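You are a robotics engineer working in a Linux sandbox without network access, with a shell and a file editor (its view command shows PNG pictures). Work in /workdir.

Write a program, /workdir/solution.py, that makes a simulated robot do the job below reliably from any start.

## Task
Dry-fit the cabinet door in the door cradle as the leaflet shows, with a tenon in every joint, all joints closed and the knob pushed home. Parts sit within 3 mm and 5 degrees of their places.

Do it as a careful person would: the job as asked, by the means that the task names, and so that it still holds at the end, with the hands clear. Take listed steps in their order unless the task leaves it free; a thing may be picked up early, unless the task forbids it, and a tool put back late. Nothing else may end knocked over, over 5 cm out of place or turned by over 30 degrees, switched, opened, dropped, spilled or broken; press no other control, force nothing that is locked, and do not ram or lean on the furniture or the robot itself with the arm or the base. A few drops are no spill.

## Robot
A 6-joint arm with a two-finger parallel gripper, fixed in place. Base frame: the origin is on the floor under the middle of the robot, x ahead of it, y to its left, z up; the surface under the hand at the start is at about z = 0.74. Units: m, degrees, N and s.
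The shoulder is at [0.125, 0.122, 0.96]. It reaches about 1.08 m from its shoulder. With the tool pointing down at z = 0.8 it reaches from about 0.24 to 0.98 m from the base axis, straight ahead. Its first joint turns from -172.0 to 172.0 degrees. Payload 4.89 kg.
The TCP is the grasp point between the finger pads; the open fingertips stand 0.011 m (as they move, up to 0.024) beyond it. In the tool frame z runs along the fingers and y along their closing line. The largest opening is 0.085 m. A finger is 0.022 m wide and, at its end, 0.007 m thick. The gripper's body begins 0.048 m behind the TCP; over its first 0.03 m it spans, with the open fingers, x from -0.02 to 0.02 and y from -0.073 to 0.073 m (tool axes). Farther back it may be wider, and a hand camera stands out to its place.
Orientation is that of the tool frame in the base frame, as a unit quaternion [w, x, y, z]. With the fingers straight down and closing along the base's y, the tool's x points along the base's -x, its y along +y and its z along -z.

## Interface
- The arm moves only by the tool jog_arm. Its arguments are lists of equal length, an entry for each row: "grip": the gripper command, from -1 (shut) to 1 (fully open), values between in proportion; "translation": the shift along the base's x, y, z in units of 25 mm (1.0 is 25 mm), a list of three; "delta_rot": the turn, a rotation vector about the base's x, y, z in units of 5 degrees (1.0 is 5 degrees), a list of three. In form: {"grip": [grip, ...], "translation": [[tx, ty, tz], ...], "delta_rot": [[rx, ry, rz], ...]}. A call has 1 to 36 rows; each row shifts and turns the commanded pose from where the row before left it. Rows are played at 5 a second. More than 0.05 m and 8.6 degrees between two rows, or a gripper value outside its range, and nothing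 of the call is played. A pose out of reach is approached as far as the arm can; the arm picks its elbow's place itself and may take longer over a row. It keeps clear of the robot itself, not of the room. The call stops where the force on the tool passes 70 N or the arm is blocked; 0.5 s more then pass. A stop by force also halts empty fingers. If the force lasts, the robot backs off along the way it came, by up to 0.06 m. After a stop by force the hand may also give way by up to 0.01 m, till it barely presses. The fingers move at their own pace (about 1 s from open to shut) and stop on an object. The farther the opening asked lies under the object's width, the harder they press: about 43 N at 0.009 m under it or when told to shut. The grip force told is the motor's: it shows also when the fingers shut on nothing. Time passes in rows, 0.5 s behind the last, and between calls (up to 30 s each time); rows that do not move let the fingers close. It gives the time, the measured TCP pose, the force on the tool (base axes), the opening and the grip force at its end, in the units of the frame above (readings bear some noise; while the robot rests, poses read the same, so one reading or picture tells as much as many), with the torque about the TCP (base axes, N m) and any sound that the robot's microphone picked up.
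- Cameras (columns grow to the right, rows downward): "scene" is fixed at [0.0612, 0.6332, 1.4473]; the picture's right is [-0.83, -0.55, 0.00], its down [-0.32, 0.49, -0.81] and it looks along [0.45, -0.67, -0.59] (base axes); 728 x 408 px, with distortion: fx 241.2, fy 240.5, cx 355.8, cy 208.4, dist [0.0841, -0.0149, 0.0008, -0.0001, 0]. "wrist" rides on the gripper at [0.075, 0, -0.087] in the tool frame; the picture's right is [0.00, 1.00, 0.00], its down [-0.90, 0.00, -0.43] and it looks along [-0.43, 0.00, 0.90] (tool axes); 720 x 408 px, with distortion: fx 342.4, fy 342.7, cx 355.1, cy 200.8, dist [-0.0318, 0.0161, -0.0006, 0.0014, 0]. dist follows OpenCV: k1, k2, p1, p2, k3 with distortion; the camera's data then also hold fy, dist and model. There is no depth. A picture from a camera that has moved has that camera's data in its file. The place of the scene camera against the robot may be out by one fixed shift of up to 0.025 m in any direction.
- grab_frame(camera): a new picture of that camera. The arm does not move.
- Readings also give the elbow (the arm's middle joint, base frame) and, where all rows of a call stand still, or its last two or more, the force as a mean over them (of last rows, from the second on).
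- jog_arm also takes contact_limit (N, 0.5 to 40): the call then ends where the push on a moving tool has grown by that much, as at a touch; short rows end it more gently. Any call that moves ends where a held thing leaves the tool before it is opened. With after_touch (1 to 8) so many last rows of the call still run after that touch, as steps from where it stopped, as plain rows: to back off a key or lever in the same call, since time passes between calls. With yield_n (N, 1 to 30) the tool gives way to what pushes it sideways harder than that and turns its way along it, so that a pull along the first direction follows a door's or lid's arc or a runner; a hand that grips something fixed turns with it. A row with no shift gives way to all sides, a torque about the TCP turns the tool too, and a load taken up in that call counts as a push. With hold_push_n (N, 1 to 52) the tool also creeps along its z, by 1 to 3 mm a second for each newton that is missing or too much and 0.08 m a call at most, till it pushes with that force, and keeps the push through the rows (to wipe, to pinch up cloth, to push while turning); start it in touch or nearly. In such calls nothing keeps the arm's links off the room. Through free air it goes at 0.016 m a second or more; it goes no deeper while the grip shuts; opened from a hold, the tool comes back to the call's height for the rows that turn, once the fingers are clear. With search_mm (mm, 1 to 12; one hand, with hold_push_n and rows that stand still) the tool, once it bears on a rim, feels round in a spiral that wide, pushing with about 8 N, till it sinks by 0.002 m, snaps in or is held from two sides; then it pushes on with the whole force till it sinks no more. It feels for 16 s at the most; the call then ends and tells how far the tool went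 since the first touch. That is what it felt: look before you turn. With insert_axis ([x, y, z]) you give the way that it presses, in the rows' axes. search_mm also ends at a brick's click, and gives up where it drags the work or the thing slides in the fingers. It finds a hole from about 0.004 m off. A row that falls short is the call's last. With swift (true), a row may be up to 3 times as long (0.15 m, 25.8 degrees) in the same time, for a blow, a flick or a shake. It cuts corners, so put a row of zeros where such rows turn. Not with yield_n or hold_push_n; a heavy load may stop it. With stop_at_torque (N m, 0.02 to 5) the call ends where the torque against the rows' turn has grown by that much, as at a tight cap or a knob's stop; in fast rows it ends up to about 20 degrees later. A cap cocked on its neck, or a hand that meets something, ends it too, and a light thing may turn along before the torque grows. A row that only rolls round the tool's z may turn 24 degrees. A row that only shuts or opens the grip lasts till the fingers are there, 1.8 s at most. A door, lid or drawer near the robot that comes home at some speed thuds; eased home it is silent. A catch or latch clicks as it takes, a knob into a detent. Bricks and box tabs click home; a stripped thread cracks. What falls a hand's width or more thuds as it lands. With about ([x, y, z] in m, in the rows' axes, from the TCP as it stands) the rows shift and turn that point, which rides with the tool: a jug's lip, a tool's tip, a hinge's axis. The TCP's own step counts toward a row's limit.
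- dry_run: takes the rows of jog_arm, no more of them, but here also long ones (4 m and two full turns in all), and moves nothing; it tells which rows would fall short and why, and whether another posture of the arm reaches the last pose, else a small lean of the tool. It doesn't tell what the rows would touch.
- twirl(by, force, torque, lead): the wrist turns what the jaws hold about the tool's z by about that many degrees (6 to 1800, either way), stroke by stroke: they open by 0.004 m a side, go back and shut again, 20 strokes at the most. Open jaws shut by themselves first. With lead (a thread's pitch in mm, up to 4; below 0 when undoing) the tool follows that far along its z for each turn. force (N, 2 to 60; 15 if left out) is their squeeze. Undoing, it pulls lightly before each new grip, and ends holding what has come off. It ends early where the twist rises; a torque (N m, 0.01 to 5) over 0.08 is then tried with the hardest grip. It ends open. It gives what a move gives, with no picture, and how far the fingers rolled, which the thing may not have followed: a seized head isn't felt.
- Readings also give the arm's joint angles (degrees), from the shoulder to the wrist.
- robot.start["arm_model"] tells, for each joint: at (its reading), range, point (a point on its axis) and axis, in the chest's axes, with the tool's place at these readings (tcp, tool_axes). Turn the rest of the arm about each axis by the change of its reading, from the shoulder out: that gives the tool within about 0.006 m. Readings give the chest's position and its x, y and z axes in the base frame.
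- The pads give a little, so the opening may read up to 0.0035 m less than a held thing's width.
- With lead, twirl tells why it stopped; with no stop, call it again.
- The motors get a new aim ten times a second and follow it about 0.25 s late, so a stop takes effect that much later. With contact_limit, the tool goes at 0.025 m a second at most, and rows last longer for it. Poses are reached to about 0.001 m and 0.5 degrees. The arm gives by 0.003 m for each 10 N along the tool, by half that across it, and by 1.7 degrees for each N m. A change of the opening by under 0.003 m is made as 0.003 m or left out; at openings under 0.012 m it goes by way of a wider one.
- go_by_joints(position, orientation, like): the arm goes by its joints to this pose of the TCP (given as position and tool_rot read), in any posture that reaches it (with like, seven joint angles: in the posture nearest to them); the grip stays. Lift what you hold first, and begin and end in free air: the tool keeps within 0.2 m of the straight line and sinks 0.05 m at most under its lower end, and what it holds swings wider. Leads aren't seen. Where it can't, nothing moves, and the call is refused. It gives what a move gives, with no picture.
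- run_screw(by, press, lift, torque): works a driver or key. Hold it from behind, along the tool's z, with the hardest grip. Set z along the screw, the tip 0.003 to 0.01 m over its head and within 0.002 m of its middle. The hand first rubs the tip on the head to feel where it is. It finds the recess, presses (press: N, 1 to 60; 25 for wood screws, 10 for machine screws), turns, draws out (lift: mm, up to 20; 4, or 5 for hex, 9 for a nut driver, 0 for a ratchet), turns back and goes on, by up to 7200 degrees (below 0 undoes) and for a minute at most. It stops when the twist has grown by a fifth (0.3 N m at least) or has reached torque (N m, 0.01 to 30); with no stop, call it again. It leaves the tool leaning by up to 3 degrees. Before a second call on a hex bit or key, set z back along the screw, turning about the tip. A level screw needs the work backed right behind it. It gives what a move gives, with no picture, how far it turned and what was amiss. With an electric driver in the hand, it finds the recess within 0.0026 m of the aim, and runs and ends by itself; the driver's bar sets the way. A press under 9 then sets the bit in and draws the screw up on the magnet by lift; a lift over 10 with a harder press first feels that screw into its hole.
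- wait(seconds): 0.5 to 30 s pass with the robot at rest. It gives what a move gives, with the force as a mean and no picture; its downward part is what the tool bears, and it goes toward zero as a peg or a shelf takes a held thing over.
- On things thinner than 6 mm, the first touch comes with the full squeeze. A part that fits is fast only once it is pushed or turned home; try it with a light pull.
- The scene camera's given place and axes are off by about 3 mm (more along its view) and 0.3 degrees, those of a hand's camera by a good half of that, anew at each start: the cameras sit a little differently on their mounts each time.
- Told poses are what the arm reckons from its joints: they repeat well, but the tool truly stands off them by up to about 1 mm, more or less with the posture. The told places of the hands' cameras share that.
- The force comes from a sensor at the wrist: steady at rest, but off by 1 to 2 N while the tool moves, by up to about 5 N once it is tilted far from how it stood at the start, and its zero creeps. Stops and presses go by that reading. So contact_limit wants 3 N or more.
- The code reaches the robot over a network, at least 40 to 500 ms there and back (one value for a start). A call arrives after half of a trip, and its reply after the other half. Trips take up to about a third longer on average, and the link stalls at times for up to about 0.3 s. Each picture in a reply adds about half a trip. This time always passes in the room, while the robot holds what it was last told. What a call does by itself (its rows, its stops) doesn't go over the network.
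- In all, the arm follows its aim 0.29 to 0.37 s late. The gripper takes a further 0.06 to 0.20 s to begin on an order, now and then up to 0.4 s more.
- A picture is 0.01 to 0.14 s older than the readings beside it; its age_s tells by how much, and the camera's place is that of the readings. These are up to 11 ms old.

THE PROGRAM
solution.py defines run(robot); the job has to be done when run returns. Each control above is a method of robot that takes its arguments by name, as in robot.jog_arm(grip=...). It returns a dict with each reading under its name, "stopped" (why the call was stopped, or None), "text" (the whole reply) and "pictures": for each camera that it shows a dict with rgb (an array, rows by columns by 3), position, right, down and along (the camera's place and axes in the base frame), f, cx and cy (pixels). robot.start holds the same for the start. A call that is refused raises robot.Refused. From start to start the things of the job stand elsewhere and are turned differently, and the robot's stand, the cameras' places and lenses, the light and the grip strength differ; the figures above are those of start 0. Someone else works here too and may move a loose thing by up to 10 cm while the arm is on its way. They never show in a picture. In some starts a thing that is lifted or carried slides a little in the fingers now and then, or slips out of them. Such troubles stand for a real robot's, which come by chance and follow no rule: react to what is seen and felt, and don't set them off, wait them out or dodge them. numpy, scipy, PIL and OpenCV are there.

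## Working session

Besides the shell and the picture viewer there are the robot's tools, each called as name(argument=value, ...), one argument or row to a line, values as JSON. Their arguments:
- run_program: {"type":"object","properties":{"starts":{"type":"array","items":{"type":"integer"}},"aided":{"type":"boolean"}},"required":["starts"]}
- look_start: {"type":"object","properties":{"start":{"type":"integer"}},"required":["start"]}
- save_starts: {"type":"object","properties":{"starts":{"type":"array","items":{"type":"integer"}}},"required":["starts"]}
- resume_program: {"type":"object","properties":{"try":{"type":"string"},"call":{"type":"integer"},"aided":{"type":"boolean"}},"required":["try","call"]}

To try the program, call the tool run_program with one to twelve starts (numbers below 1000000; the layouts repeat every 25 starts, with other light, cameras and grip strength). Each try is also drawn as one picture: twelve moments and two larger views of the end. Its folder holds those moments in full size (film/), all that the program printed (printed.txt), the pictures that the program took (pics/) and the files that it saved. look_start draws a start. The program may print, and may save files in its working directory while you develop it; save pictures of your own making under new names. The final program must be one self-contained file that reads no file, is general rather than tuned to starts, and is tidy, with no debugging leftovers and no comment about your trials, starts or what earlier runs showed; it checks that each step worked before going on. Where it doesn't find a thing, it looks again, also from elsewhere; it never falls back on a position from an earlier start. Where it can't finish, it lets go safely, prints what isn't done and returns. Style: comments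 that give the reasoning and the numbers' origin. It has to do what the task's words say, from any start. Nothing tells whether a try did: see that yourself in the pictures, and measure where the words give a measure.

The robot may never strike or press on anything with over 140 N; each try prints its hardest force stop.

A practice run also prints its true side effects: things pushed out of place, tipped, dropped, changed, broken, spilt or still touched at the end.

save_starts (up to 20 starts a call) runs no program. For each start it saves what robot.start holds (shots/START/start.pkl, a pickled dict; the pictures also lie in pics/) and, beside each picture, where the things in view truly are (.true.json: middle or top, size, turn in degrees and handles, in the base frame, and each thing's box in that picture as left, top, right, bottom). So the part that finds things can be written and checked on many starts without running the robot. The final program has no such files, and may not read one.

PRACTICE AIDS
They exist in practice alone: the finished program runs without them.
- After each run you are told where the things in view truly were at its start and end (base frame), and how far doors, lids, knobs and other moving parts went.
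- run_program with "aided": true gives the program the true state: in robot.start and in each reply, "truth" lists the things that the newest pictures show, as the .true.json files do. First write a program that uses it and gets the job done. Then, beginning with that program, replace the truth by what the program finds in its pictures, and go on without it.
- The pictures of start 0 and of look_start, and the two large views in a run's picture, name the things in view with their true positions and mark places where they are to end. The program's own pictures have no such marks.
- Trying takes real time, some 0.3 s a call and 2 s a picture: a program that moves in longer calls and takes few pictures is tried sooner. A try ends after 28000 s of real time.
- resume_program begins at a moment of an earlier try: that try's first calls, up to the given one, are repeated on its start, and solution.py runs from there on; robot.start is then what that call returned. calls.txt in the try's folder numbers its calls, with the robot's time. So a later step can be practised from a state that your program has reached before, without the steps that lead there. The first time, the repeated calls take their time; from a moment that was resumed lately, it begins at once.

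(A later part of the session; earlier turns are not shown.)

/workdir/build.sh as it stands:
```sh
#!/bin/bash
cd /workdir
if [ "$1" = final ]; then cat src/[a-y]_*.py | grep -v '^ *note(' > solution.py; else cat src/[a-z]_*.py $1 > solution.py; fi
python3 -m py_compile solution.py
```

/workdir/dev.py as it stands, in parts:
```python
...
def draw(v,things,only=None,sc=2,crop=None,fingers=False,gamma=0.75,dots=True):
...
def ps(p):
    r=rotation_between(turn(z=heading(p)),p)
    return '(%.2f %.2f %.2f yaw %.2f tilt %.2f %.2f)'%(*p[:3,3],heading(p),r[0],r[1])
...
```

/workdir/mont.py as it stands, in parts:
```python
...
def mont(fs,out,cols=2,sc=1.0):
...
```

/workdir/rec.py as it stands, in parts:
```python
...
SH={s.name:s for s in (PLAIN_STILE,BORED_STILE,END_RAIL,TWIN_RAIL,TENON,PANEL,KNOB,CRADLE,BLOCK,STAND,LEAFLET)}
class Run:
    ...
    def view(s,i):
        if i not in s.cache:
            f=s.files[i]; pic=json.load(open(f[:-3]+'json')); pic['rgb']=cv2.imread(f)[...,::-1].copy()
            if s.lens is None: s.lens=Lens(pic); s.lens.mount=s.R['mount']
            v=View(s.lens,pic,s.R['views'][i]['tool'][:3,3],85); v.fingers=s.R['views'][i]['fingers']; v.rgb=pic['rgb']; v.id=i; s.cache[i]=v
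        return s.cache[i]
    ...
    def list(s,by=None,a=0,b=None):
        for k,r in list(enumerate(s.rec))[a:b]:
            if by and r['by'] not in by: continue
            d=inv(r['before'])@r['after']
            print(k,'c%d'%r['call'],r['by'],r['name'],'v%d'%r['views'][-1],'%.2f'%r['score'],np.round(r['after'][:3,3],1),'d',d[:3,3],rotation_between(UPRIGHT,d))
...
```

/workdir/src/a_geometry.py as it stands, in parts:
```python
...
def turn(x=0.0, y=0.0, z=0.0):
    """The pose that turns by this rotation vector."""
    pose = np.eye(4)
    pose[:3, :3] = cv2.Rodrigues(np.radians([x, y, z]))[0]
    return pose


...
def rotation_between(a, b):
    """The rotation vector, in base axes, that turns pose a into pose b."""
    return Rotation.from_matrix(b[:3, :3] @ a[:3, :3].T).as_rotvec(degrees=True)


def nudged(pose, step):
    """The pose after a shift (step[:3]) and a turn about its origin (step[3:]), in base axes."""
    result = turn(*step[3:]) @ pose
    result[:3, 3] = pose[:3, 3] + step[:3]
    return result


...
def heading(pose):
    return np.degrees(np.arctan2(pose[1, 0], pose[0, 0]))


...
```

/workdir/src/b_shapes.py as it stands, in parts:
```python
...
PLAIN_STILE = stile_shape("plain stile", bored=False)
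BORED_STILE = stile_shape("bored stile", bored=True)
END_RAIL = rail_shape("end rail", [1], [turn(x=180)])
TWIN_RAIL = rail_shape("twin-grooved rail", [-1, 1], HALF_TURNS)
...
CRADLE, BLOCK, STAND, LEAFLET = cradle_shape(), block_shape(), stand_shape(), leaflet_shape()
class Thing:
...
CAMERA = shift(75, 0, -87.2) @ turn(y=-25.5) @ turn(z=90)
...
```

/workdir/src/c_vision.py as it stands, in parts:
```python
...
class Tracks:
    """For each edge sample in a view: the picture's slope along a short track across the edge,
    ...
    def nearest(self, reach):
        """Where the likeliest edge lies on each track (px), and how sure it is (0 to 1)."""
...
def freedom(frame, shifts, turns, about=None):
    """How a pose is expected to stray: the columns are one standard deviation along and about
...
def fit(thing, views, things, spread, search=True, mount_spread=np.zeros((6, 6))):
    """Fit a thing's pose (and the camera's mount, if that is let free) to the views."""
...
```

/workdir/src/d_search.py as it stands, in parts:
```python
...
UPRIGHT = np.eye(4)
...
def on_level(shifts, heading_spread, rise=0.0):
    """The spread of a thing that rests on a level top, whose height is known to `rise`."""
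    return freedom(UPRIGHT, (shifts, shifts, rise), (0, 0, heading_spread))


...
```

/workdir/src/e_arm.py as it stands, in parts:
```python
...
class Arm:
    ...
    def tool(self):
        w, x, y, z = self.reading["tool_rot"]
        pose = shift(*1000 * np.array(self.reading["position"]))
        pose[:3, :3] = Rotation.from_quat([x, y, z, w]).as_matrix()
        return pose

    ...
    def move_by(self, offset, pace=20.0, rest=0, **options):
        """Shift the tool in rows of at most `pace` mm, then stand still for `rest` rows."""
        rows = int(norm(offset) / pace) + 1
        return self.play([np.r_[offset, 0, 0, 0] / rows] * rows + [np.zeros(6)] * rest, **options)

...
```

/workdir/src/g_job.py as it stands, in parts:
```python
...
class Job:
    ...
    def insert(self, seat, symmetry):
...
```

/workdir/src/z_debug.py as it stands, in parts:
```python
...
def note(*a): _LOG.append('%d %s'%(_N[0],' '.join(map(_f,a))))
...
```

```bash
cd /workdir && cat > /tmp/q.py <<'E'
import sys; sys.path.insert(0,'/workdir')
from rec import *
r=Run('017'); r.list(a=-12)
print(len(r.R['views']))
for n,p in r.R['things']: print(n,ps(p))
ims=[]
for i in range(len(r.R['views'])-4,len(r.R['views'])):
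    v=r.view(i); ims.append(draw(v,[],sc=1))
mont(ims,'pics/m1.png',2,1)
E
python3 /tmp/q.py
```

```text
66 c134 find knob v43 0.81 [ 606.7 -161.5  760. ] d [-0.03 -0.27  0.  ] [0.   0.   0.24]
67 c134 find knob v43 0.81 [ 606.7 -161.5  760. ] d [-0.01  0.01  0.  ] [0.  0.  0.2]
68 c139 take plain stile v44 0.94 [816.6 -89.1 762.8] d [0.41 0.66 0.28] [ 0.    0.   -0.05]
69 c142 take plain stile v45 0.94 [816.5 -89.2 763.2] d [-0.08  0.08  0.46] [ 0.    0.   -0.02]
70 c142 take plain stile v45 0.96 [816.4 -89.2 763.4] d [0.   0.05 0.19] [ 0.    0.   -0.01]
71 c149 check_hold plain stile v46 0.91 [815.5 -89.2 785.4] d [0.04 0.77 0.23] [-0.07  0.13 -0.09]
72 c149 check_hold plain stile v46 0.91 [815.5 -89.2 785.3] d [0.02 0.77 0.21] [-0.07  0.28 -0.09]
73 c169 check_hold plain stile v49 0.94 [ 675.6 -288.9  834.7] d [-0.04 -0.02 -0.04] [-0.    0.02 -0.01]
74 c169 check_hold plain stile v49 0.94 [ 675.6 -288.9  834.7] d [-0.05 -0.02 -0.04] [-0.    0.04 -0.01]
75 c169 check_hold plain stile v50 0.95 [ 744.8 -289.9  836.1] d [ 0.   -0.02 -0.04] [-0.01  0.03 -0.01]
76 c169 check_hold plain stile v50 0.95 [ 744.8 -289.9  836. ] d [ 0.03 -0.02 -0.09] [-0.01  0.08 -0.01]
77 c169 sight cradle v50 0.80 [ 710.3 -100.6  740.5] d [0.34 0.45 0.49] [-0.15 -0.05  0.07]
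51
leaflet (906.14 -75.46 740.00 yaw -93.94 tilt 0.00 0.00)
cradle (710.28 -100.56 740.49 yaw -90.01 tilt -0.05 0.15)
tenon block (739.92 -381.37 752.00 yaw -71.35 tilt 0.00 0.00)
tenon (706.36 -359.02 772.00 yaw -71.02 tilt 0.00 0.00)
tenon (726.71 -419.97 772.00 yaw -70.87 tilt 0.00 0.00)
tenon (757.61 -341.58 772.00 yaw -71.19 tilt 0.00 0.00)
tenon (779.14 -401.97 772.00 yaw -71.64 tilt 0.00 0.00)
tenon (810.42 -323.64 772.00 yaw -71.38 tilt 0.00 0.00)
tenon (830.99 -384.48 772.00 yaw -71.20 tilt 0.00 0.00)
stand (649.98 199.52 752.00 yaw -89.97 tilt 0.00 0.00)
panel (710.29 199.78 810.00 yaw -89.98 tilt 0.00 0.00)
panel (770.22 199.56 810.00 yaw -90.25 tilt 0.00 0.00)
plain stile (744.82 -289.89 836.08 yaw -90.16 tilt 0.54 0.12)
end rail (893.35 205.73 795.00 yaw -135.59 tilt 0.00 0.00)
twin-grooved rail (551.41 351.78 795.00 yaw 23.41 tilt 0.00 0.00)
knob (606.74 -161.53 760.00 yaw 116.61 tilt 0.00 0.00)
```

View /workdir/pics/m1.png

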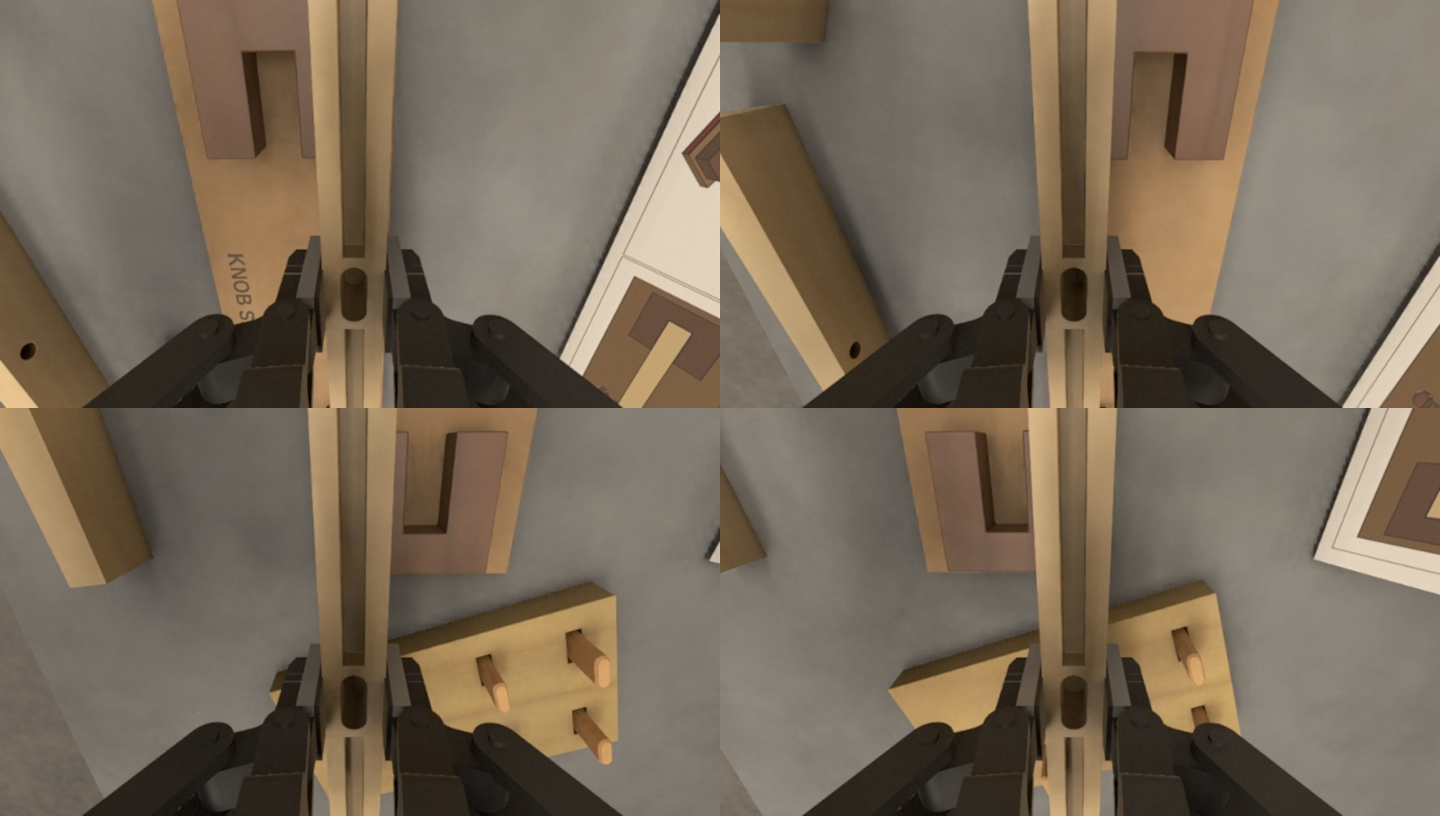

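View /workdir/runs/017_start25/film/11_312s.png

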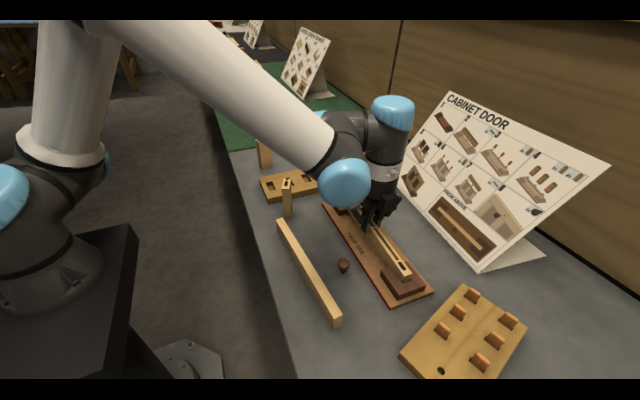

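```bash
cd /workdir && cat runs/006_start0/printed.txt | head -30 | cut -c1-220; cat > /tmp/q.py <<'E'
import sys; sys.path.insert(0,'/workdir')
from rec import *
r=Run('017'); r.list(by=['find'])
E
python3 /tmp/q.py | cut -c1-110
```

```text
err [ 0.1 -0.8  0.7] [ 0.04 -0.48 -0.  ] time_s: 9.4 | position: [0.817, -0.0896, 0.8257] | tool_rot: [-0.003, 0.767, -0.642, 0.003] | wrist_force: [0.0, 0.2, 0.4] | mean force: [0.09, 0.45, 0.39] | ft_torque: [-0.04, -0
err [ 0.6  0.5 -0.3] [ 0.22  0.26 -0.  ] time_s: 11.0 | position: [0.8175, -0.0883, 0.8247] | tool_rot: [0.0, 0.767, -0.642, -0.003] | wrist_force: [0.2, -0.1, 0.3] | mean force: [0.16, -0.02, 0.35] | ft_torque: [-0.03, 
err [-0.3  0.3 -0.1] [-0.32 -0.03 -0.  ] time_s: 12.7 | position: [0.8166, -0.0885, 0.8249] | tool_rot: [0.002, 0.767, -0.642, 0.002] | wrist_force: [0.2, 0.1, 0.2] | mean force: [0.26, 0.02, 0.26] | ft_torque: [0.0, 0.0
rel [0, 0, -0.04] time_s: 15.4 | position: [0.8168, -0.0887, 0.785] | tool_rot: [0.002, 0.767, -0.642, 0.002] | wrist_force: [0.2, 0.4, 0.2] | mean force: [0.13, 0.25, 0.17] | ft_torque: [-0.06, 0.01, 0.02] | grip_width:
grip time_s: 17.7 | position: [0.8168, -0.0887, 0.7851] | tool_rot: [0.002, 0.767, -0.642, 0.002] | wrist_force: [0.1, 0.4, 0.6] | mean force: [0.05, 0.21, 0.51] | ft_torque: [-0.06, 0.01, 0.01] | grip_width: 0.0201 | fi
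rel [0, 0, 0.04] time_s: 19.9 | position: [0.8161, -0.0885, 0.8248] | tool_rot: [0.002, 0.767, -0.642, 0.002] | wrist_force: [0.3, 0.2, -1.8] | mean force: [0.19, 0.11, -1.68] | ft_torque: [-0.03, 0.05, -0.01] | grip_wid
err [-0.3 -0.4 -0.2] [ 0.41 -0.08  0.16] time_s: 24.5 | position: [0.7095, -0.1003, 0.9498] | tool_rot: [-0.003, 0.708, -0.706, -0.002] | wrist_force: [0.2, 0.3, -1.6] | ft_torque: [-0.05, 0.03, 0.0] | grip_width: 0.0201
err [-0.1  0.1 -0.4] [-0.32 -0.16 -0.16] time_s: 26.7 | position: [0.7097, -0.0998, 0.8246] | tool_rot: [-0.001, -0.706, 0.708, -0.003] | wrist_force: [0.0, 0.0, -1.2] | mean force: [0.57, -0.18, -1.76] | ft_torque: [-0.
err [0.2 0.  0.3] [ 0.24  0.24 -0.16] time_s: 28.4 | position: [0.71, -0.0999, 0.8253] | tool_rot: [0.0, -0.706, 0.708, 0.003] | wrist_force: [-0.2, 0.0, -1.4] | mean force: [-0.06, 0.08, -1.31] | ft_torque: [-0.01, -0.0
err [ 0.1  0.  -0.1] [-0.24 -0.08  0.08] time_s: 30.1 | position: [0.7099, -0.0999, 0.8249] | tool_rot: [0.001, 0.708, -0.707, 0.002] | wrist_force: [0.0, 0.1, -1.2] | mean force: [-0.07, 0.06, -1.24] | ft_torque: [-0.02
rel [0, 0, -0.032] time_s: 33.4 | position: [0.7104, -0.1003, 0.7973] | tool_rot: [0.001, 0.708, -0.707, 0.002] | wrist_force: [-0.4, 0.4, 0.2] | mean force: [-0.94, -0.44, 5.36] | ft_torque: [-0.02, 0.0, -0.04] | grip_w
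rel [0, 0, 0] time_s: 35.1 | position: [0.7104, -0.1003, 0.7973] | tool_rot: [0.001, 0.708, -0.707, 0.002] | wrist_force: [-0.1, 0.6, 0.0] | mean force: [-0.15, 0.45, 0.02] | ft_torque: [-0.08, 0.0, -0.02] | grip_width: 
grip time_s: 37.6 | position: [0.7104, -0.1003, 0.7973] | tool_rot: [0.001, 0.708, -0.707, 0.002] | wrist_force: [-0.1, 0.2, 0.1] | mean force: [-0.16, 0.27, 0.13] | ft_torque: [-0.03, -0.01, 0.0] | grip_width: 0.0405 | 
rel [0, 0, 0.05] time_s: 39.4 | position: [0.7102, -0.1002, 0.8474] | tool_rot: [0.001, 0.708, -0.707, 0.002] | wrist_force: [-0.1, 0.0, -0.2] | mean force: [-0.24, 0.4, 0.07] | ft_torque: [0.01, -0.03, -0.01] | grip_wid
err [-0.5 -0.4 -0. ] [-0.13 -0.19 -0.04] time_s: 51.1 | position: [0.7055, -0.3584, 0.841] | tool_rot: [0.002, 0.581, 0.814, 0.0] | wrist_force: [0.1, 0.6, 0.2] | mean force: [-0.03, 0.38, 0.33] | ft_torque: [-0.12, 0.01
err [0.6 0.1 0.1] [ 0.29  0.21 -0.04] time_s: 52.8 | position: [0.7066, -0.3579, 0.8411] | tool_rot: [-0.003, 0.581, 0.814, 0.001] | wrist_force: [-0.2, 0.2, 0.2] | mean force: [-0.18, 0.23, 0.17] | ft_torque: [-0.06, -0
err [-0.1 -0.3  0.4] [-0.13 -0.19  0.38] time_s: 54.5 | position: [0.7059, -0.3583, 0.8414] | tool_rot: [0.002, 0.578, 0.816, 0.0] | wrist_force: [0.0, 0.7, 0.0] | mean force: [0.07, 0.37, 0.05] | ft_torque: [-0.1, 0.0, 
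rel [0, 0, -0.04] time_s: 57.3 | position: [0.7056, -0.3583, 0.8007] | tool_rot: [0.001, 0.578, 0.816, 0.0] | wrist_force: [-0.1, -0.2, 0.6] | mean force: [0.05, 0.01, 0.38] | ft_torque: [0.03, -0.01, 0.01] | grip_width:
grip time_s: 59.6 | position: [0.7056, -0.3583, 0.8008] | tool_rot: [0.002, 0.578, 0.816, 0.0] | wrist_force: [-0.2, 0.0, 0.6] | mean force: [-0.09, 0.05, 0.53] | ft_torque: [0.0, -0.03, 0.02] | grip_width: 0.0081 | fing
rel [0, 0, 0.04] time_s: 61.8 | position: [0.7055, -0.3581, 0.8411] | tool_rot: [0.002, 0.578, 0.816, 0.0] | wrist_force: [-0.4, 0.2, -0.2] | mean force: [-0.37, 0.32, -0.1] | ft_torque: [-0.05, -0.04, -0.01] | grip_widt
err [ 0.5  0.2 -0.3] [-0.08  0.41 -0.  ] time_s: 66.5 | position: [0.7103, -0.0997, 0.8997] | tool_rot: [-0.002, 0.707, 0.707, -0.003] | wrist_force: [-0.3, 0.2, 0.0] | ft_torque: [-0.04, -0.05, 0.01] | grip_width: 0.008
err [-0.2 -0.4  0.1] [ 0.16  0.   -0.  ] time_s: 68.4 | position: [0.7096, -0.1003, 0.8501] | tool_rot: [-0.001, 0.707, 0.707, 0.001] | wrist_force: [0.2, 0.3, 0.4] | mean force: [0.2, -0.01, 0.15] | ft_torque: [-0.05, 0
err [-0.3 -0.4  0.2] [ 0.16  0.   -0.  ] time_s: 70.1 | position: [0.7095, -0.1003, 0.8502] | tool_rot: [-0.001, 0.707, 0.707, 0.001] | wrist_force: [0.0, 0.1, 0.3] | mean force: [-0.02, 0.16, 0.47] | ft_torque: [-0.02, 
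err [0.5 0.4 0.1] [-0.16 -0.32 -0.  ] time_s: 71.7 | position: [0.7103, -0.0995, 0.8501] | tool_rot: [0.003, 0.707, 0.707, 0.001] | wrist_force: [-0.1, 0.2, 0.5] | mean force: [-0.15, 0.18, 0.49] | ft_torque: [-0.05, -0.
rel [0, 0, -0.004] time_s: 74.0 | position: [0.71, -0.0991, 0.846] | tool_rot: [0.003, 0.707, 0.707, 0.001] | wrist_force: [-0.1, 0.2, 0.2] | mean force: [-0.15, 0.3, 0.38] | ft_torque: [-0.02, -0.04, 0.01] | grip_width:
rel [0, 0, -0.004] time_s: 75.8 | position: [0.7101, -0.0994, 0.8423] | tool_rot: [0.003, 0.707, 0.707, 0.001] | wrist_force: [-0.3, -0.4, 0.4] | mean force: [-0.13, -0.44, 0.73] | ft_torque: [-0.04, -0.04, 0.01] | grip_
rel [0, 0, -0.004] time_s: 77.7 | position: [0.71, -0.0994, 0.8382] | tool_rot: [0.003, 0.707, 0.707, 0.001] | wrist_force: [-0.2, 0.4, 0.3] | mean force: [-0.14, 0.31, 0.49] | ft_torque: [-0.06, -0.03, 0.01] | grip_widt
rel [0, 0, -0.004] time_s: 79.6 | position: [0.71, -0.0996, 0.8344] | tool_rot: [0.003, 0.707, 0.707, 0.001] | wrist_force: [-0.1, 0.4, 0.4] | mean force: [-0.1, 0.26, 0.57] | ft_torque: [-0.06, -0.02, 0.02] | grip_width
rel [0, 0, -0.004] time_s: 81.4 | position: [0.7101, -0.0994, 0.8297] | tool_rot: [0.003, 0.707, 0.707, 0.001] | wrist_force: [0.2, 0.4, 0.5] | mean force: [0.15, 0.43, 0.37] | ft_torque: [-0.08, 0.01, 0.02] | grip_width
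rel [0, 0, -0.004] time_s: 83.2 | position: [0.7104, -0.0994, 0.8259] | tool_rot: [0.003, 0.707, 0.707, 0.001] | wrist_force: [-0.1, 0.4, 0.6] | mean force: [-0.06, 0.27, 0.53] | ft_torque: [-0.06, -0.01, 0.02] | grip_wi
1 c55 find tenon block v17 0.79 [ 739.9 -381.5  752. ] d [ 0.54 -0.06  0.  ] [0.   0.   0.09]
2 c55 find tenon block v17 0.65 [614.9 199.4 752. ] d [-0.65 -0.86  0.  ] [ 0.    0.   -0.13]
3 c55 find tenon block v17 0.61 [656.3 199.4 752. ] d [ 1.35 -2.27  0.  ] [ 0.    0.   -0.09]
4 c55 find tenon block v17 0.63 [596.3 199.3 752. ] d [ 1.34 -0.26  0.  ] [ 0.    0.   -0.13]
5 c55 find tenon block v17 0.61 [684.7 199.4 752. ] d [-0.63  3.34  0.  ] [ 0.    0.   -0.08]
6 c55 find tenon block v17 0.61 [629.5 199.4 752. ] d [ 1.35 -1.46  0.  ] [ 0.    0.   -0.09]
7 c55 find tenon block v17 0.56 [671.3 199.4 752. ] d [-0.64 -1.26  0.  ] [ 0.   0.  -0.1]
8 c55 find tenon block v17 0.54 [551.6 199.3 752. ] d [-0.66  0.35  0.  ] [ 0.    0.   -0.19]
9 c61 find tenon block v19 0.77 [ 740.  -381.4  752. ] d [ 0.08 -0.11  0.  ] [0.   0.   0.03]
10 c61 find tenon block v19 0.84 [ 739.9 -381.4  752. ] d [-0.01 -0.04  0.  ] [0. 0. 0.]
17 c61 find stand v17 0.81 [649.9 199.4 752. ] d [ 0.65 -0.14  0.  ] [0.   0.   0.33]
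18 c61 find stand v17 0.58 [589.9 199.3 752. ] d [-0.69  0.1   0.  ] [0.   0.   0.64]
19 c61 find stand v17 0.64 [529.9 199.3 752. ] d [-0.74  0.04  0.  ] [0.   0.   0.61]
20 c61 find stand v17 0.55 [710.  199.4 752. ] d [ 0.61 -0.04  0.  ] [0.   0.   0.37]
21 c61 find stand v17 0.57 [628.1 199.4 752. ] d [-1.36  0.11  0.  ] [0.   0.   0.32]
22 c61 find stand v17 0.55 [671.8 199.4 752. ] d [ 0.65 -0.2   0.  ] [0.   0.   0.34]
23 c61 find stand v17 0.52 [611.6 199.3 752. ] d [ 0.66 -0.39  0.  ] [0.   0.   0.34]
24 c61 find stand v17 0.49 [688.  199.4 752. ] d [0.63 2.03 0.  ] [0.   0.   0.34]
25 c67 find stand v21 0.78 [650.  199.5 752. ] d [-0.16  0.13  0.  ] [ 0.  0. -0.]
26 c67 find stand v21 0.78 [650.  199.5 752. ] d [0. 0. 0.] [0. 0. 0.]
29 c67 find bored stile v17 0.84 [ 523.2 -125.1  762.5] d [0.96 0.72 0.  ] [ 0.   0.  -0.4]
30 c67 find bored stile v17 0.85 [817.2 -89.4 762.5] d [0.78 0.71 0.  ] [ 0.    0.   -0.56]
31 c67 find bored stile v17 0.72 [811.4 -57.2 762.5] d [0.92 0.43 0.  ] [ 0.    0.   -0.59]
32 c67 find bored stile v17 0.72 [ 822.7 -120.5  762.5] d [-0.62 -0.6   0.  ] [ 0.    0.   -0.54]
33 c67 find bored stile v17 0.43 [ 543.2 -122.6  762.5] d [ 1.24 -1.32  0.  ] [ 0.   0.  -0.4]
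34 c67 find bored stile v17 0.25 [640.3 480.4 762.5] d [ 2.29 -1.64  0.  ] [ 0.    0.   -0.14]
35 c67 find bored stile v17 0.34 [884.  -91.9 762.5] d [-0.2   4.01  0.  ] [ 0.    0.   -0.17]
36 c67 find bored stile v17 0.26 [597.5 486.3 762.5] d [-0.47  2.26  0.  ] [ 0.    0.   -0.13]
37 c67 find bored stile v17 0.51 [510.3   3.6 762.5] d [-2.73 -1.94  0.  ] [ 0.    0.   -1.89]
38 c67 find bored stile v17 0.24 [ 647.1 -664.3  762.5] d [-0.88 -0.26  0.  ] [0.   0.   0.75]
39 c73 find bored stile v23 0.85 [817.2 -89.3 762.5] d [ 0.01 -0.09  0.  ] [ 0.    0.   -0.01]
40 c73 find plain stile v23 0.84 [817.3 -89.4 762.5] d [-0.03 -0.03  0.  ] [ 0.  0. -0.]
41 c79 find bored stile v25 0.77 [ 523.3 -125.1  762.5] d [ 0.03 -0.1   0.  ] [ 0.    0.   -0.01]
42 c79 find bored stile v25 0.77 [ 523.3 -125.1  762.5] d [-0. -0.  0.] [0. 0. 0.]
43 c85 find bored stile v27 0.41 [ 543.3 -122.7  762.5] d [-0.05 -0.13  0.  ] [ 0.    0.   -0.01]
44 c85 find bored stile v27 0.41 [ 543.3 -122.7  762.5] d [-0.02 -0.    0.  ] [0. 0. 0.]
45 c91 find bored stile v29 0.35 [884.9 -90.3 762.5] d [ 1.6  -0.74  0.  ] [0.  0.  0.4]
46 c91 find bored stile v29 0.35 [884.9 -90.2 762.5] d [0.15 0.   0.  ] [ 0.    0.   -0.01]
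47 c91 find twin-grooved rail v17 0.73 [549.7  79.9 795. ] d [-0.26  0.22  0.  ] [0.   0.   1.36]
48 c91 find twin-grooved rail v17 0.83 [893.  205.3 795. ] d [ 0.21 -1.19  0.  ] [ 0.    0.   -2.48]
49 c91 find twin-grooved rail v17 0.87 [551.3 351.5 795. ] d [-0.9 -0.1  0. ] [ 0.    0.   -4.59]
50 c91 find twin-grooved rail v17 0.14 [738.1 446.7 795. ] d [ 0.11 -1.33  0.  ] [ 0.   0.  -1.4]
51 c91 find twin-grooved rail v17 0.19 [531.3 453.4 795. ] d [-0.7   3.43  0.  ] [ 0.    0.   -1.02]
52 c91 find twin-grooved rail v17 0.01 [1120.1 -230.2  795. ] d [ 0.09 -0.22  0.  ] [ 0.    0.   -0.28]
53 c97 find twin-grooved rail v31 0.77 [893.3 205.7 795. ] d [0.5  0.05 0.  ] [0.   0.   0.15]
54 c97 find end rail v31 0.80 [893.3 205.7 795. ] d [-0.01 -0.    0.  ] [0. 0. 0.]
55 c103 find twin-grooved rail v33 0.77 [551.4 351.8 795. ] d [0.26 0.21 0.  ] [ 0.    0.   -0.03]
56 c103 find twin-grooved rail v33 0.77 [551.4 351.8 795. ] d [-0.  0.  0.] [ 0.  0. -0.]
57 c109 find twin-grooved rail v35 0.67 [549.9  79.9 795. ] d [ 0.11 -0.15  0.  ] [0.   0.   0.01]
58 c109 find end rail v35 0.74 [549.9  79.9 795. ] d [-0.01  0.    0.  ] [0.   0.   0.01]
59 c115 find twin-grooved rail v37 0.15 [530.6 453.1 795. ] d [-0.68 -0.39  0.  ] [0.   0.   1.56]
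60 c115 find end rail v37 0.15 [530.5 453.1 795. ] d [ 0.09 -0.06  0.  ] [0.   0.   0.32]
61 c121 find twin-grooved rail v39 0.12 [738.  446.6 795. ] d [-0.14 -0.09  0.  ] [0.   0.   1.02]
62 c121 find end rail v39 0.12 [737.8 446.6 795. ] d [-0.19 -0.02  0.  ] [0.   0.   0.42]
63 c127 find twin-grooved rail v41 0.01 [1120.2 -230.6  795. ] d [ 0.15 -0.35  0.  ] [ 0.    0.   -0.45]
64 c127 find twin-grooved rail v41 0.03 [1120.5 -231.4  795. ] d [ 0.32 -0.8   0.  ] [ 0.    0.   -1.03]
65 c127 find knob v17 0.82 [ 606.5 -161.6  760. ] d [ 0.13 -0.61  0.  ] [ 0.   0.  -0.1]
66 c134 find knob v43 0.81 [ 606.7 -161.5  760. ] d [-0.03 -0.27  0.  ] [0.   0.   0.24]
67 c134 find knob v43 0.81 [ 606.7 -161.5  760. ] d [-0.01  0.01  0.  ] [0.  0.  0.2]
```

```bash
cd /workdir && head -20 runs/006_start0/calls.txt; cat > /tmp/exp.py <<'E'
def experiment(robot):
    j=Job(robot); arm=j.arm; arm.asked=0
    arm.move_by(4*Z,rest=6); p0=arm.tool[:3,3]; w0=arm.wrench
    note('start',p0,w0)
    for d in (X,-X,Y,-Y):
        arm.move_by(p0-arm.tool[:3,3],rest=2)
        for k in range(5):
            arm.move_by(0.55*d,rest=6)
            note(d,arm.tool[:3,3]-p0,heading(arm.tool),arm.wrench-w0)
            if norm((arm.wrench-w0)[:3])>7: break
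    print('\n'.join(_LOG))
E
./build.sh /tmp/exp.py
```

```text
1 1.3 s jog_arm
2 5.5 s jog_arm
3 7.8 s jog_arm
4 9.4 s jog_arm
5 11.0 s jog_arm
6 12.7 s jog_arm
7 13.0 s grab_frame
8 15.4 s jog_arm
9 17.7 s jog_arm
10 19.9 s jog_arm
11 20.3 s grab_frame
12 22.7 s jog_arm
13 24.5 s jog_arm
14 26.7 s jog_arm
15 28.4 s jog_arm
16 30.1 s jog_arm
17 30.4 s grab_frame
18 33.4 s jog_arm
19 35.1 s jog_arm
20 35.4 s grab_frame
```

resume_program(
  try="006_start0",
  call=20,
)

```text
start 0: the program ran to its end; ended at 91 s after 24 calls; force stops 0; side effects: pd hinge stile is still touched; picture: runs/018_start0/film.png
truly, at the start (base frame, m): plain door stile middle [0.817, -0.089, 0.762], turned 100.0 degrees; bored door stile middle [0.524, -0.125, 0.762], turned 96.0 degrees; door end rail middle [0.55, 0.08, 0.795], turned 67.0 degrees; beech tenon middle [0.706, -0.358, 0.772], turned -71.0 degrees; beech tenon middle [0.779, -0.401, 0.772], turned -71.0 degrees; twin-grooved rail middle [0.551, 0.352, 0.795], turned -156.0 degrees; beech tenon middle [0.727, -0.419, 0.772], turned -71.0 degrees; door end rail middle [0.893, 0.206, 0.795], turned -136.0 degrees; beech tenon middle [0.758, -0.34, 0.772], turned -71.0 degrees; walnut door panel middle [0.71, 0.2, 0.81], turned -90.0 degrees; walnut door panel middle [0.77, 0.2, 0.81], turned -90.0 degrees; walnut door knob middle [0.607, -0.161, 0.76], turned 156.0 degrees; tenon block middle [0.74, -0.38, 0.752], turned -71.0 degrees; rail stand middle [0.65, 0.2, 0.752], turned -90.0 degrees; cabinet door leaflet middle [1.001, -0.071, 0.873], turned -94.0 degrees
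truly, at the end (base frame, m): plain door stile middle [0.711, -0.101, 0.778], turned 90.0 degrees; bored door stile middle [0.524, -0.125, 0.762], turned 96.0 degrees; door end rail middle [0.55, 0.08, 0.795], turned 67.0 degrees; twin-grooved rail middle [0.551, 0.352, 0.795], turned -156.0 degrees; door end rail middle [0.893, 0.206, 0.795], turned -136.0 degrees; walnut door panel middle [0.71, 0.2, 0.81], turned -90.0 degrees; walnut door panel middle [0.77, 0.2, 0.81], turned -90.0 degrees; walnut door knob middle [0.607, -0.161, 0.76], turned 156.0 degrees; cabinet door leaflet middle [1.001, -0.071, 0.873], turned -94.0 degrees; tenon block middle [0.74, -0.38, 0.752], turned -71.0 degrees; rail stand middle [0.65, 0.2, 0.752], turned -90.0 degrees
1 start [710.20 -100.30 801.20] [-0.02 0.25 -1.82 -0.04 0.00 -0.03]
3 [1.00 0.00 0.00] [0.00 0.00 -0.10] -89.84 [-0.01 0.00 0.01 -0.02 0.03 -0.01]
4 [1.00 0.00 0.00] [0.40 -0.10 0.10] -90.00 [-2.64 0.49 0.15 -0.02 0.07 -0.04]
5 [1.00 0.00 0.00] [0.40 -0.10 0.10] -90.00 [-2.67 0.48 0.21 -0.02 0.07 -0.05]
6 [1.00 0.00 0.00] [0.50 -0.10 0.00] -90.00 [-6.57 -0.39 2.57 -0.02 0.15 -0.04]
8 [-1.00 -0.00 -0.00] [0.50 -0.10 0.00] -90.00 [-3.82 0.83 0.13 -0.03 0.10 -0.02]
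9 [-1.00 -0.00 -0.00] [0.40 0.20 0.10] -90.00 [-2.57 -0.77 -0.24 -0.02 0.09 -0.01]
10 [-1.00 -0.00 -0.00] [0.30 0.20 0.20] -90.00 [-0.60 0.23 0.21 0.02 0.01 -0.03]
11 [-1.00 -0.00 -0.00] [0.30 0.20 0.20] -90.00 [-0.37 0.24 0.08 0.01 0.02 -0.02]
12 [-1.00 -0.00 -0.00] [-0.50 -0.20 -0.30] -89.84 [0.38 0.99 0.42 -0.04 0.01 0.07]
14 [0.00 1.00 0.00] [-0.80 0.50 0.00] -90.00 [0.79 0.07 0.10 -0.02 0.00 0.08]
15 [0.00 1.00 0.00] [0.10 1.00 0.50] -89.84 [0.06 0.03 0.34 -0.02 0.00 0.05]
16 [0.00 1.00 0.00] [-0.40 1.30 0.20] -90.00 [0.23 -2.32 0.97 -0.02 -0.01 0.01]
17 [0.00 1.00 0.00] [-0.20 1.30 0.20] -89.84 [-0.27 -4.52 1.52 0.01 0.00 0.05]
18 [0.00 1.00 0.00] [-0.40 1.40 0.90] -90.00 [0.10 -6.10 0.66 -0.16 -0.04 0.02]
20 [-0.00 -1.00 -0.00] [0.10 1.30 -0.70] -89.92 [0.00 -0.95 0.45 0.06 0.01 0.04]
21 [-0.00 -1.00 -0.00] [0.10 1.30 -0.70] -89.92 [0.04 -0.36 0.22 0.03 0.00 0.05]
22 [-0.00 -1.00 -0.00] [-0.10 -0.30 -0.80] -89.92 [0.18 0.07 -0.01 -0.04 0.03 0.03]
23 [-0.00 -1.00 -0.00] [-0.10 -0.30 -0.80] -89.92 [0.16 0.05 0.02 0.01 0.00 0.03]
24 [-0.00 -1.00 -0.00] [0.30 -0.50 -0.40] -90.00 [-0.17 2.48 0.24 0.02 0.00 -0.04]
cpu 0 seats 0
```

```bash
cd /workdir && cat > cal.py <<'E'
from rec import *
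def joint(things,views,all_things,mount0,spreads,ms=(2,2,2,.25,.25,.25),per_view=None,reaches=(4,3,2,2,2)):
    lens=views[0].lens; lens.mount=mount0; n=len(things); nv=len(views) if per_view is not None else 0
    N=6*(n+1+nv); strayed=np.zeros(N); M=np.diag(ms).astype(float)
    for reach in reaches:
        A=[];O=[];S=[]
        for i,t in enumerate(things):
            for k,v in enumerate(views):
                tr=Tracks(v,t,all_things,reach)
                if not tr.count: continue
                a=np.zeros((tr.count,N)); a[:,6*i:6*i+6]=tr.by_thing@spreads[i]; a[:,6*n:6*n+6]=tr.by_mount@M
                if nv: a[:,6*(n+1+k):6*(n+2+k)]=tr.by_mount@np.diag(per_view)
                o,s=tr.nearest(reach); A.append(a);O.append(o);S.append(s)
        A=np.vstack(A);O=np.hstack(O);S=np.hstack(S); step=np.zeros(N)
        for _ in range(8):
            w=S/(1+((O-A@step)/(reach/4))**2)/0.49
            H=A.T@(w[:,None]*A)+np.eye(N)
            step=np.linalg.solve(H,A.T@(w*O)-strayed)
        strayed+=step
        for i,t in enumerate(things): t.pose=nudged(t.pose,spreads[i]@step[6*i:6*i+6])
        lens.mount=lens.mount@nudged(np.eye(4),M@step[6*n:6*n+6])
        for k in range(nv):
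            v=views[k]; v.tool=v.tool@lens.mount@nudged(np.eye(4),np.diag(per_view)@step[6*(n+1+k):6*(n+2+k)])@inv(lens.mount)
    C=np.linalg.inv(H); sd=np.sqrt(np.diag(C))[6*n:6*n+6]*ms
    return strayed,sd,np.sqrt((w*(O-A@step)**2).sum()/w.sum())
def mstr(m):
    d=inv(CAMERA)@m; return np.r_[d[:3,3],rotation_between(UPRIGHT,d)]
if __name__=='__main__':
  for name,ids,pv in (('cradle6',range(12,18),None),('survey',range(0,12),None),('all',range(0,46),None),('all pv',range(0,46),(.2,.2,.2,.03,.03,.03)),('close pv',range(18,46),(.2,.2,.2,.03,.03,.03))):
    r=Run('017'); T=[Thing(SH[n],p) for n,p in r.R['things']]
    T[12].pose=r.rec[40]['after']; T[1].pose=r.rec[0]['after']
    T+= [Thing(BORED_STILE,r.rec[42]['after']),Thing(END_RAIL,r.rec[58]['after'])]
    V=[r.view(i) for i in ids]
    use=[t for t in T if t.shape in (CRADLE,BLOCK,STAND,PLAIN_STILE,BORED_STILE,END_RAIL,TWIN_RAIL)] if name!='cradle6' else [T[1]]
    st,sd,rms=joint(use,V,T,r.R['mount'],[on_level(2,.5)]*len(use),per_view=pv)
    print(name,mstr(V[0].lens.mount),'sd',sd,'rms %.2f'%rms, ps(T[1].pose))
    v=r.view(46); t=Thing(PLAIN_STILE,r.rec[71]['before']); fit(t,[v],[],freedom(v.tool,(2,2,2),(1,1,1)),search=False); print('   in hand',ps(inv(v.tool)@t.pose@turn(x=180)))
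    if pv and name=='all pv':
        print((st[6*(len(use)+1):].reshape(-1,6)*pv).std(0))
        for t in use: print('    ',t.shape.name,ps(t.pose))
E
python3 cal.py
```

```text
cradle6 [ 2.59  0.16 -2.6   0.27 -0.54  0.04] sd [0.21 0.18 0.09 0.03 0.04 0.02] rms 0.34 (709.82 -100.19 740.00 yaw 89.93 tilt 0.00 0.00)
   in hand (-1.38 0.86 22.55 yaw 179.87 tilt 0.08 -0.55)
survey [ 1.92 -0.91 -2.03  0.12 -0.35  0.1 ] sd [0.66 0.24 0.07 0.01 0.01 0.  ] rms 0.25 (709.77 -100.08 740.00 yaw 89.95 tilt 0.00 0.00)
   in hand (0.31 0.66 22.22 yaw -179.94 tilt 0.04 0.29)
all [ 1.32 -1.21 -1.95  0.07 -0.32  0.1 ] sd [0.02 0.02 0.01 0.   0.   0.  ] rms 0.28 (709.94 -100.30 740.00 yaw 89.93 tilt 0.00 0.00)
   in hand (0.48 0.13 22.34 yaw -179.95 tilt 0.00 0.23)
all pv [ 1.48 -0.88 -2.21  0.12 -0.34  0.11] sd [0.07 0.07 0.04 0.01 0.01 0.01] rms 0.25 (709.89 -100.44 740.00 yaw 89.93 tilt 0.00 0.00)
   in hand (0.38 0.24 22.03 yaw -179.94 tilt 0.01 0.28)
[0.16 0.12 0.15 0.01 0.02 0.01]
     cradle (709.89 -100.44 740.00 yaw 89.93 tilt 0.00 0.00)
     tenon block (740.03 -381.28 752.00 yaw -71.42 tilt 0.00 0.00)
     stand (650.13 199.84 752.00 yaw -90.04 tilt 0.00 0.00)
     plain stile (817.21 -89.44 762.50 yaw 100.08 tilt 0.00 0.00)
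     end rail (893.43 205.75 795.00 yaw -135.51 tilt 0.00 0.00)
     twin-grooved rail (551.43 352.08 795.00 yaw 23.47 tilt 0.00 0.00)
     bored stile (523.55 -125.14 762.50 yaw 95.73 tilt 0.00 0.00)
     end rail (549.82 79.93 795.00 yaw 66.72 tilt 0.00 0.00)
close pv [ 1.37 -0.73 -2.17  0.15 -0.34  0.11] sd [0.1  0.1  0.06 0.01 0.01 0.01] rms 0.26 (709.99 -100.50 740.00 yaw 89.92 tilt 0.00 0.00)
   in hand (0.29 0.14 22.05 yaw -179.94 tilt 0.01 0.32)
```

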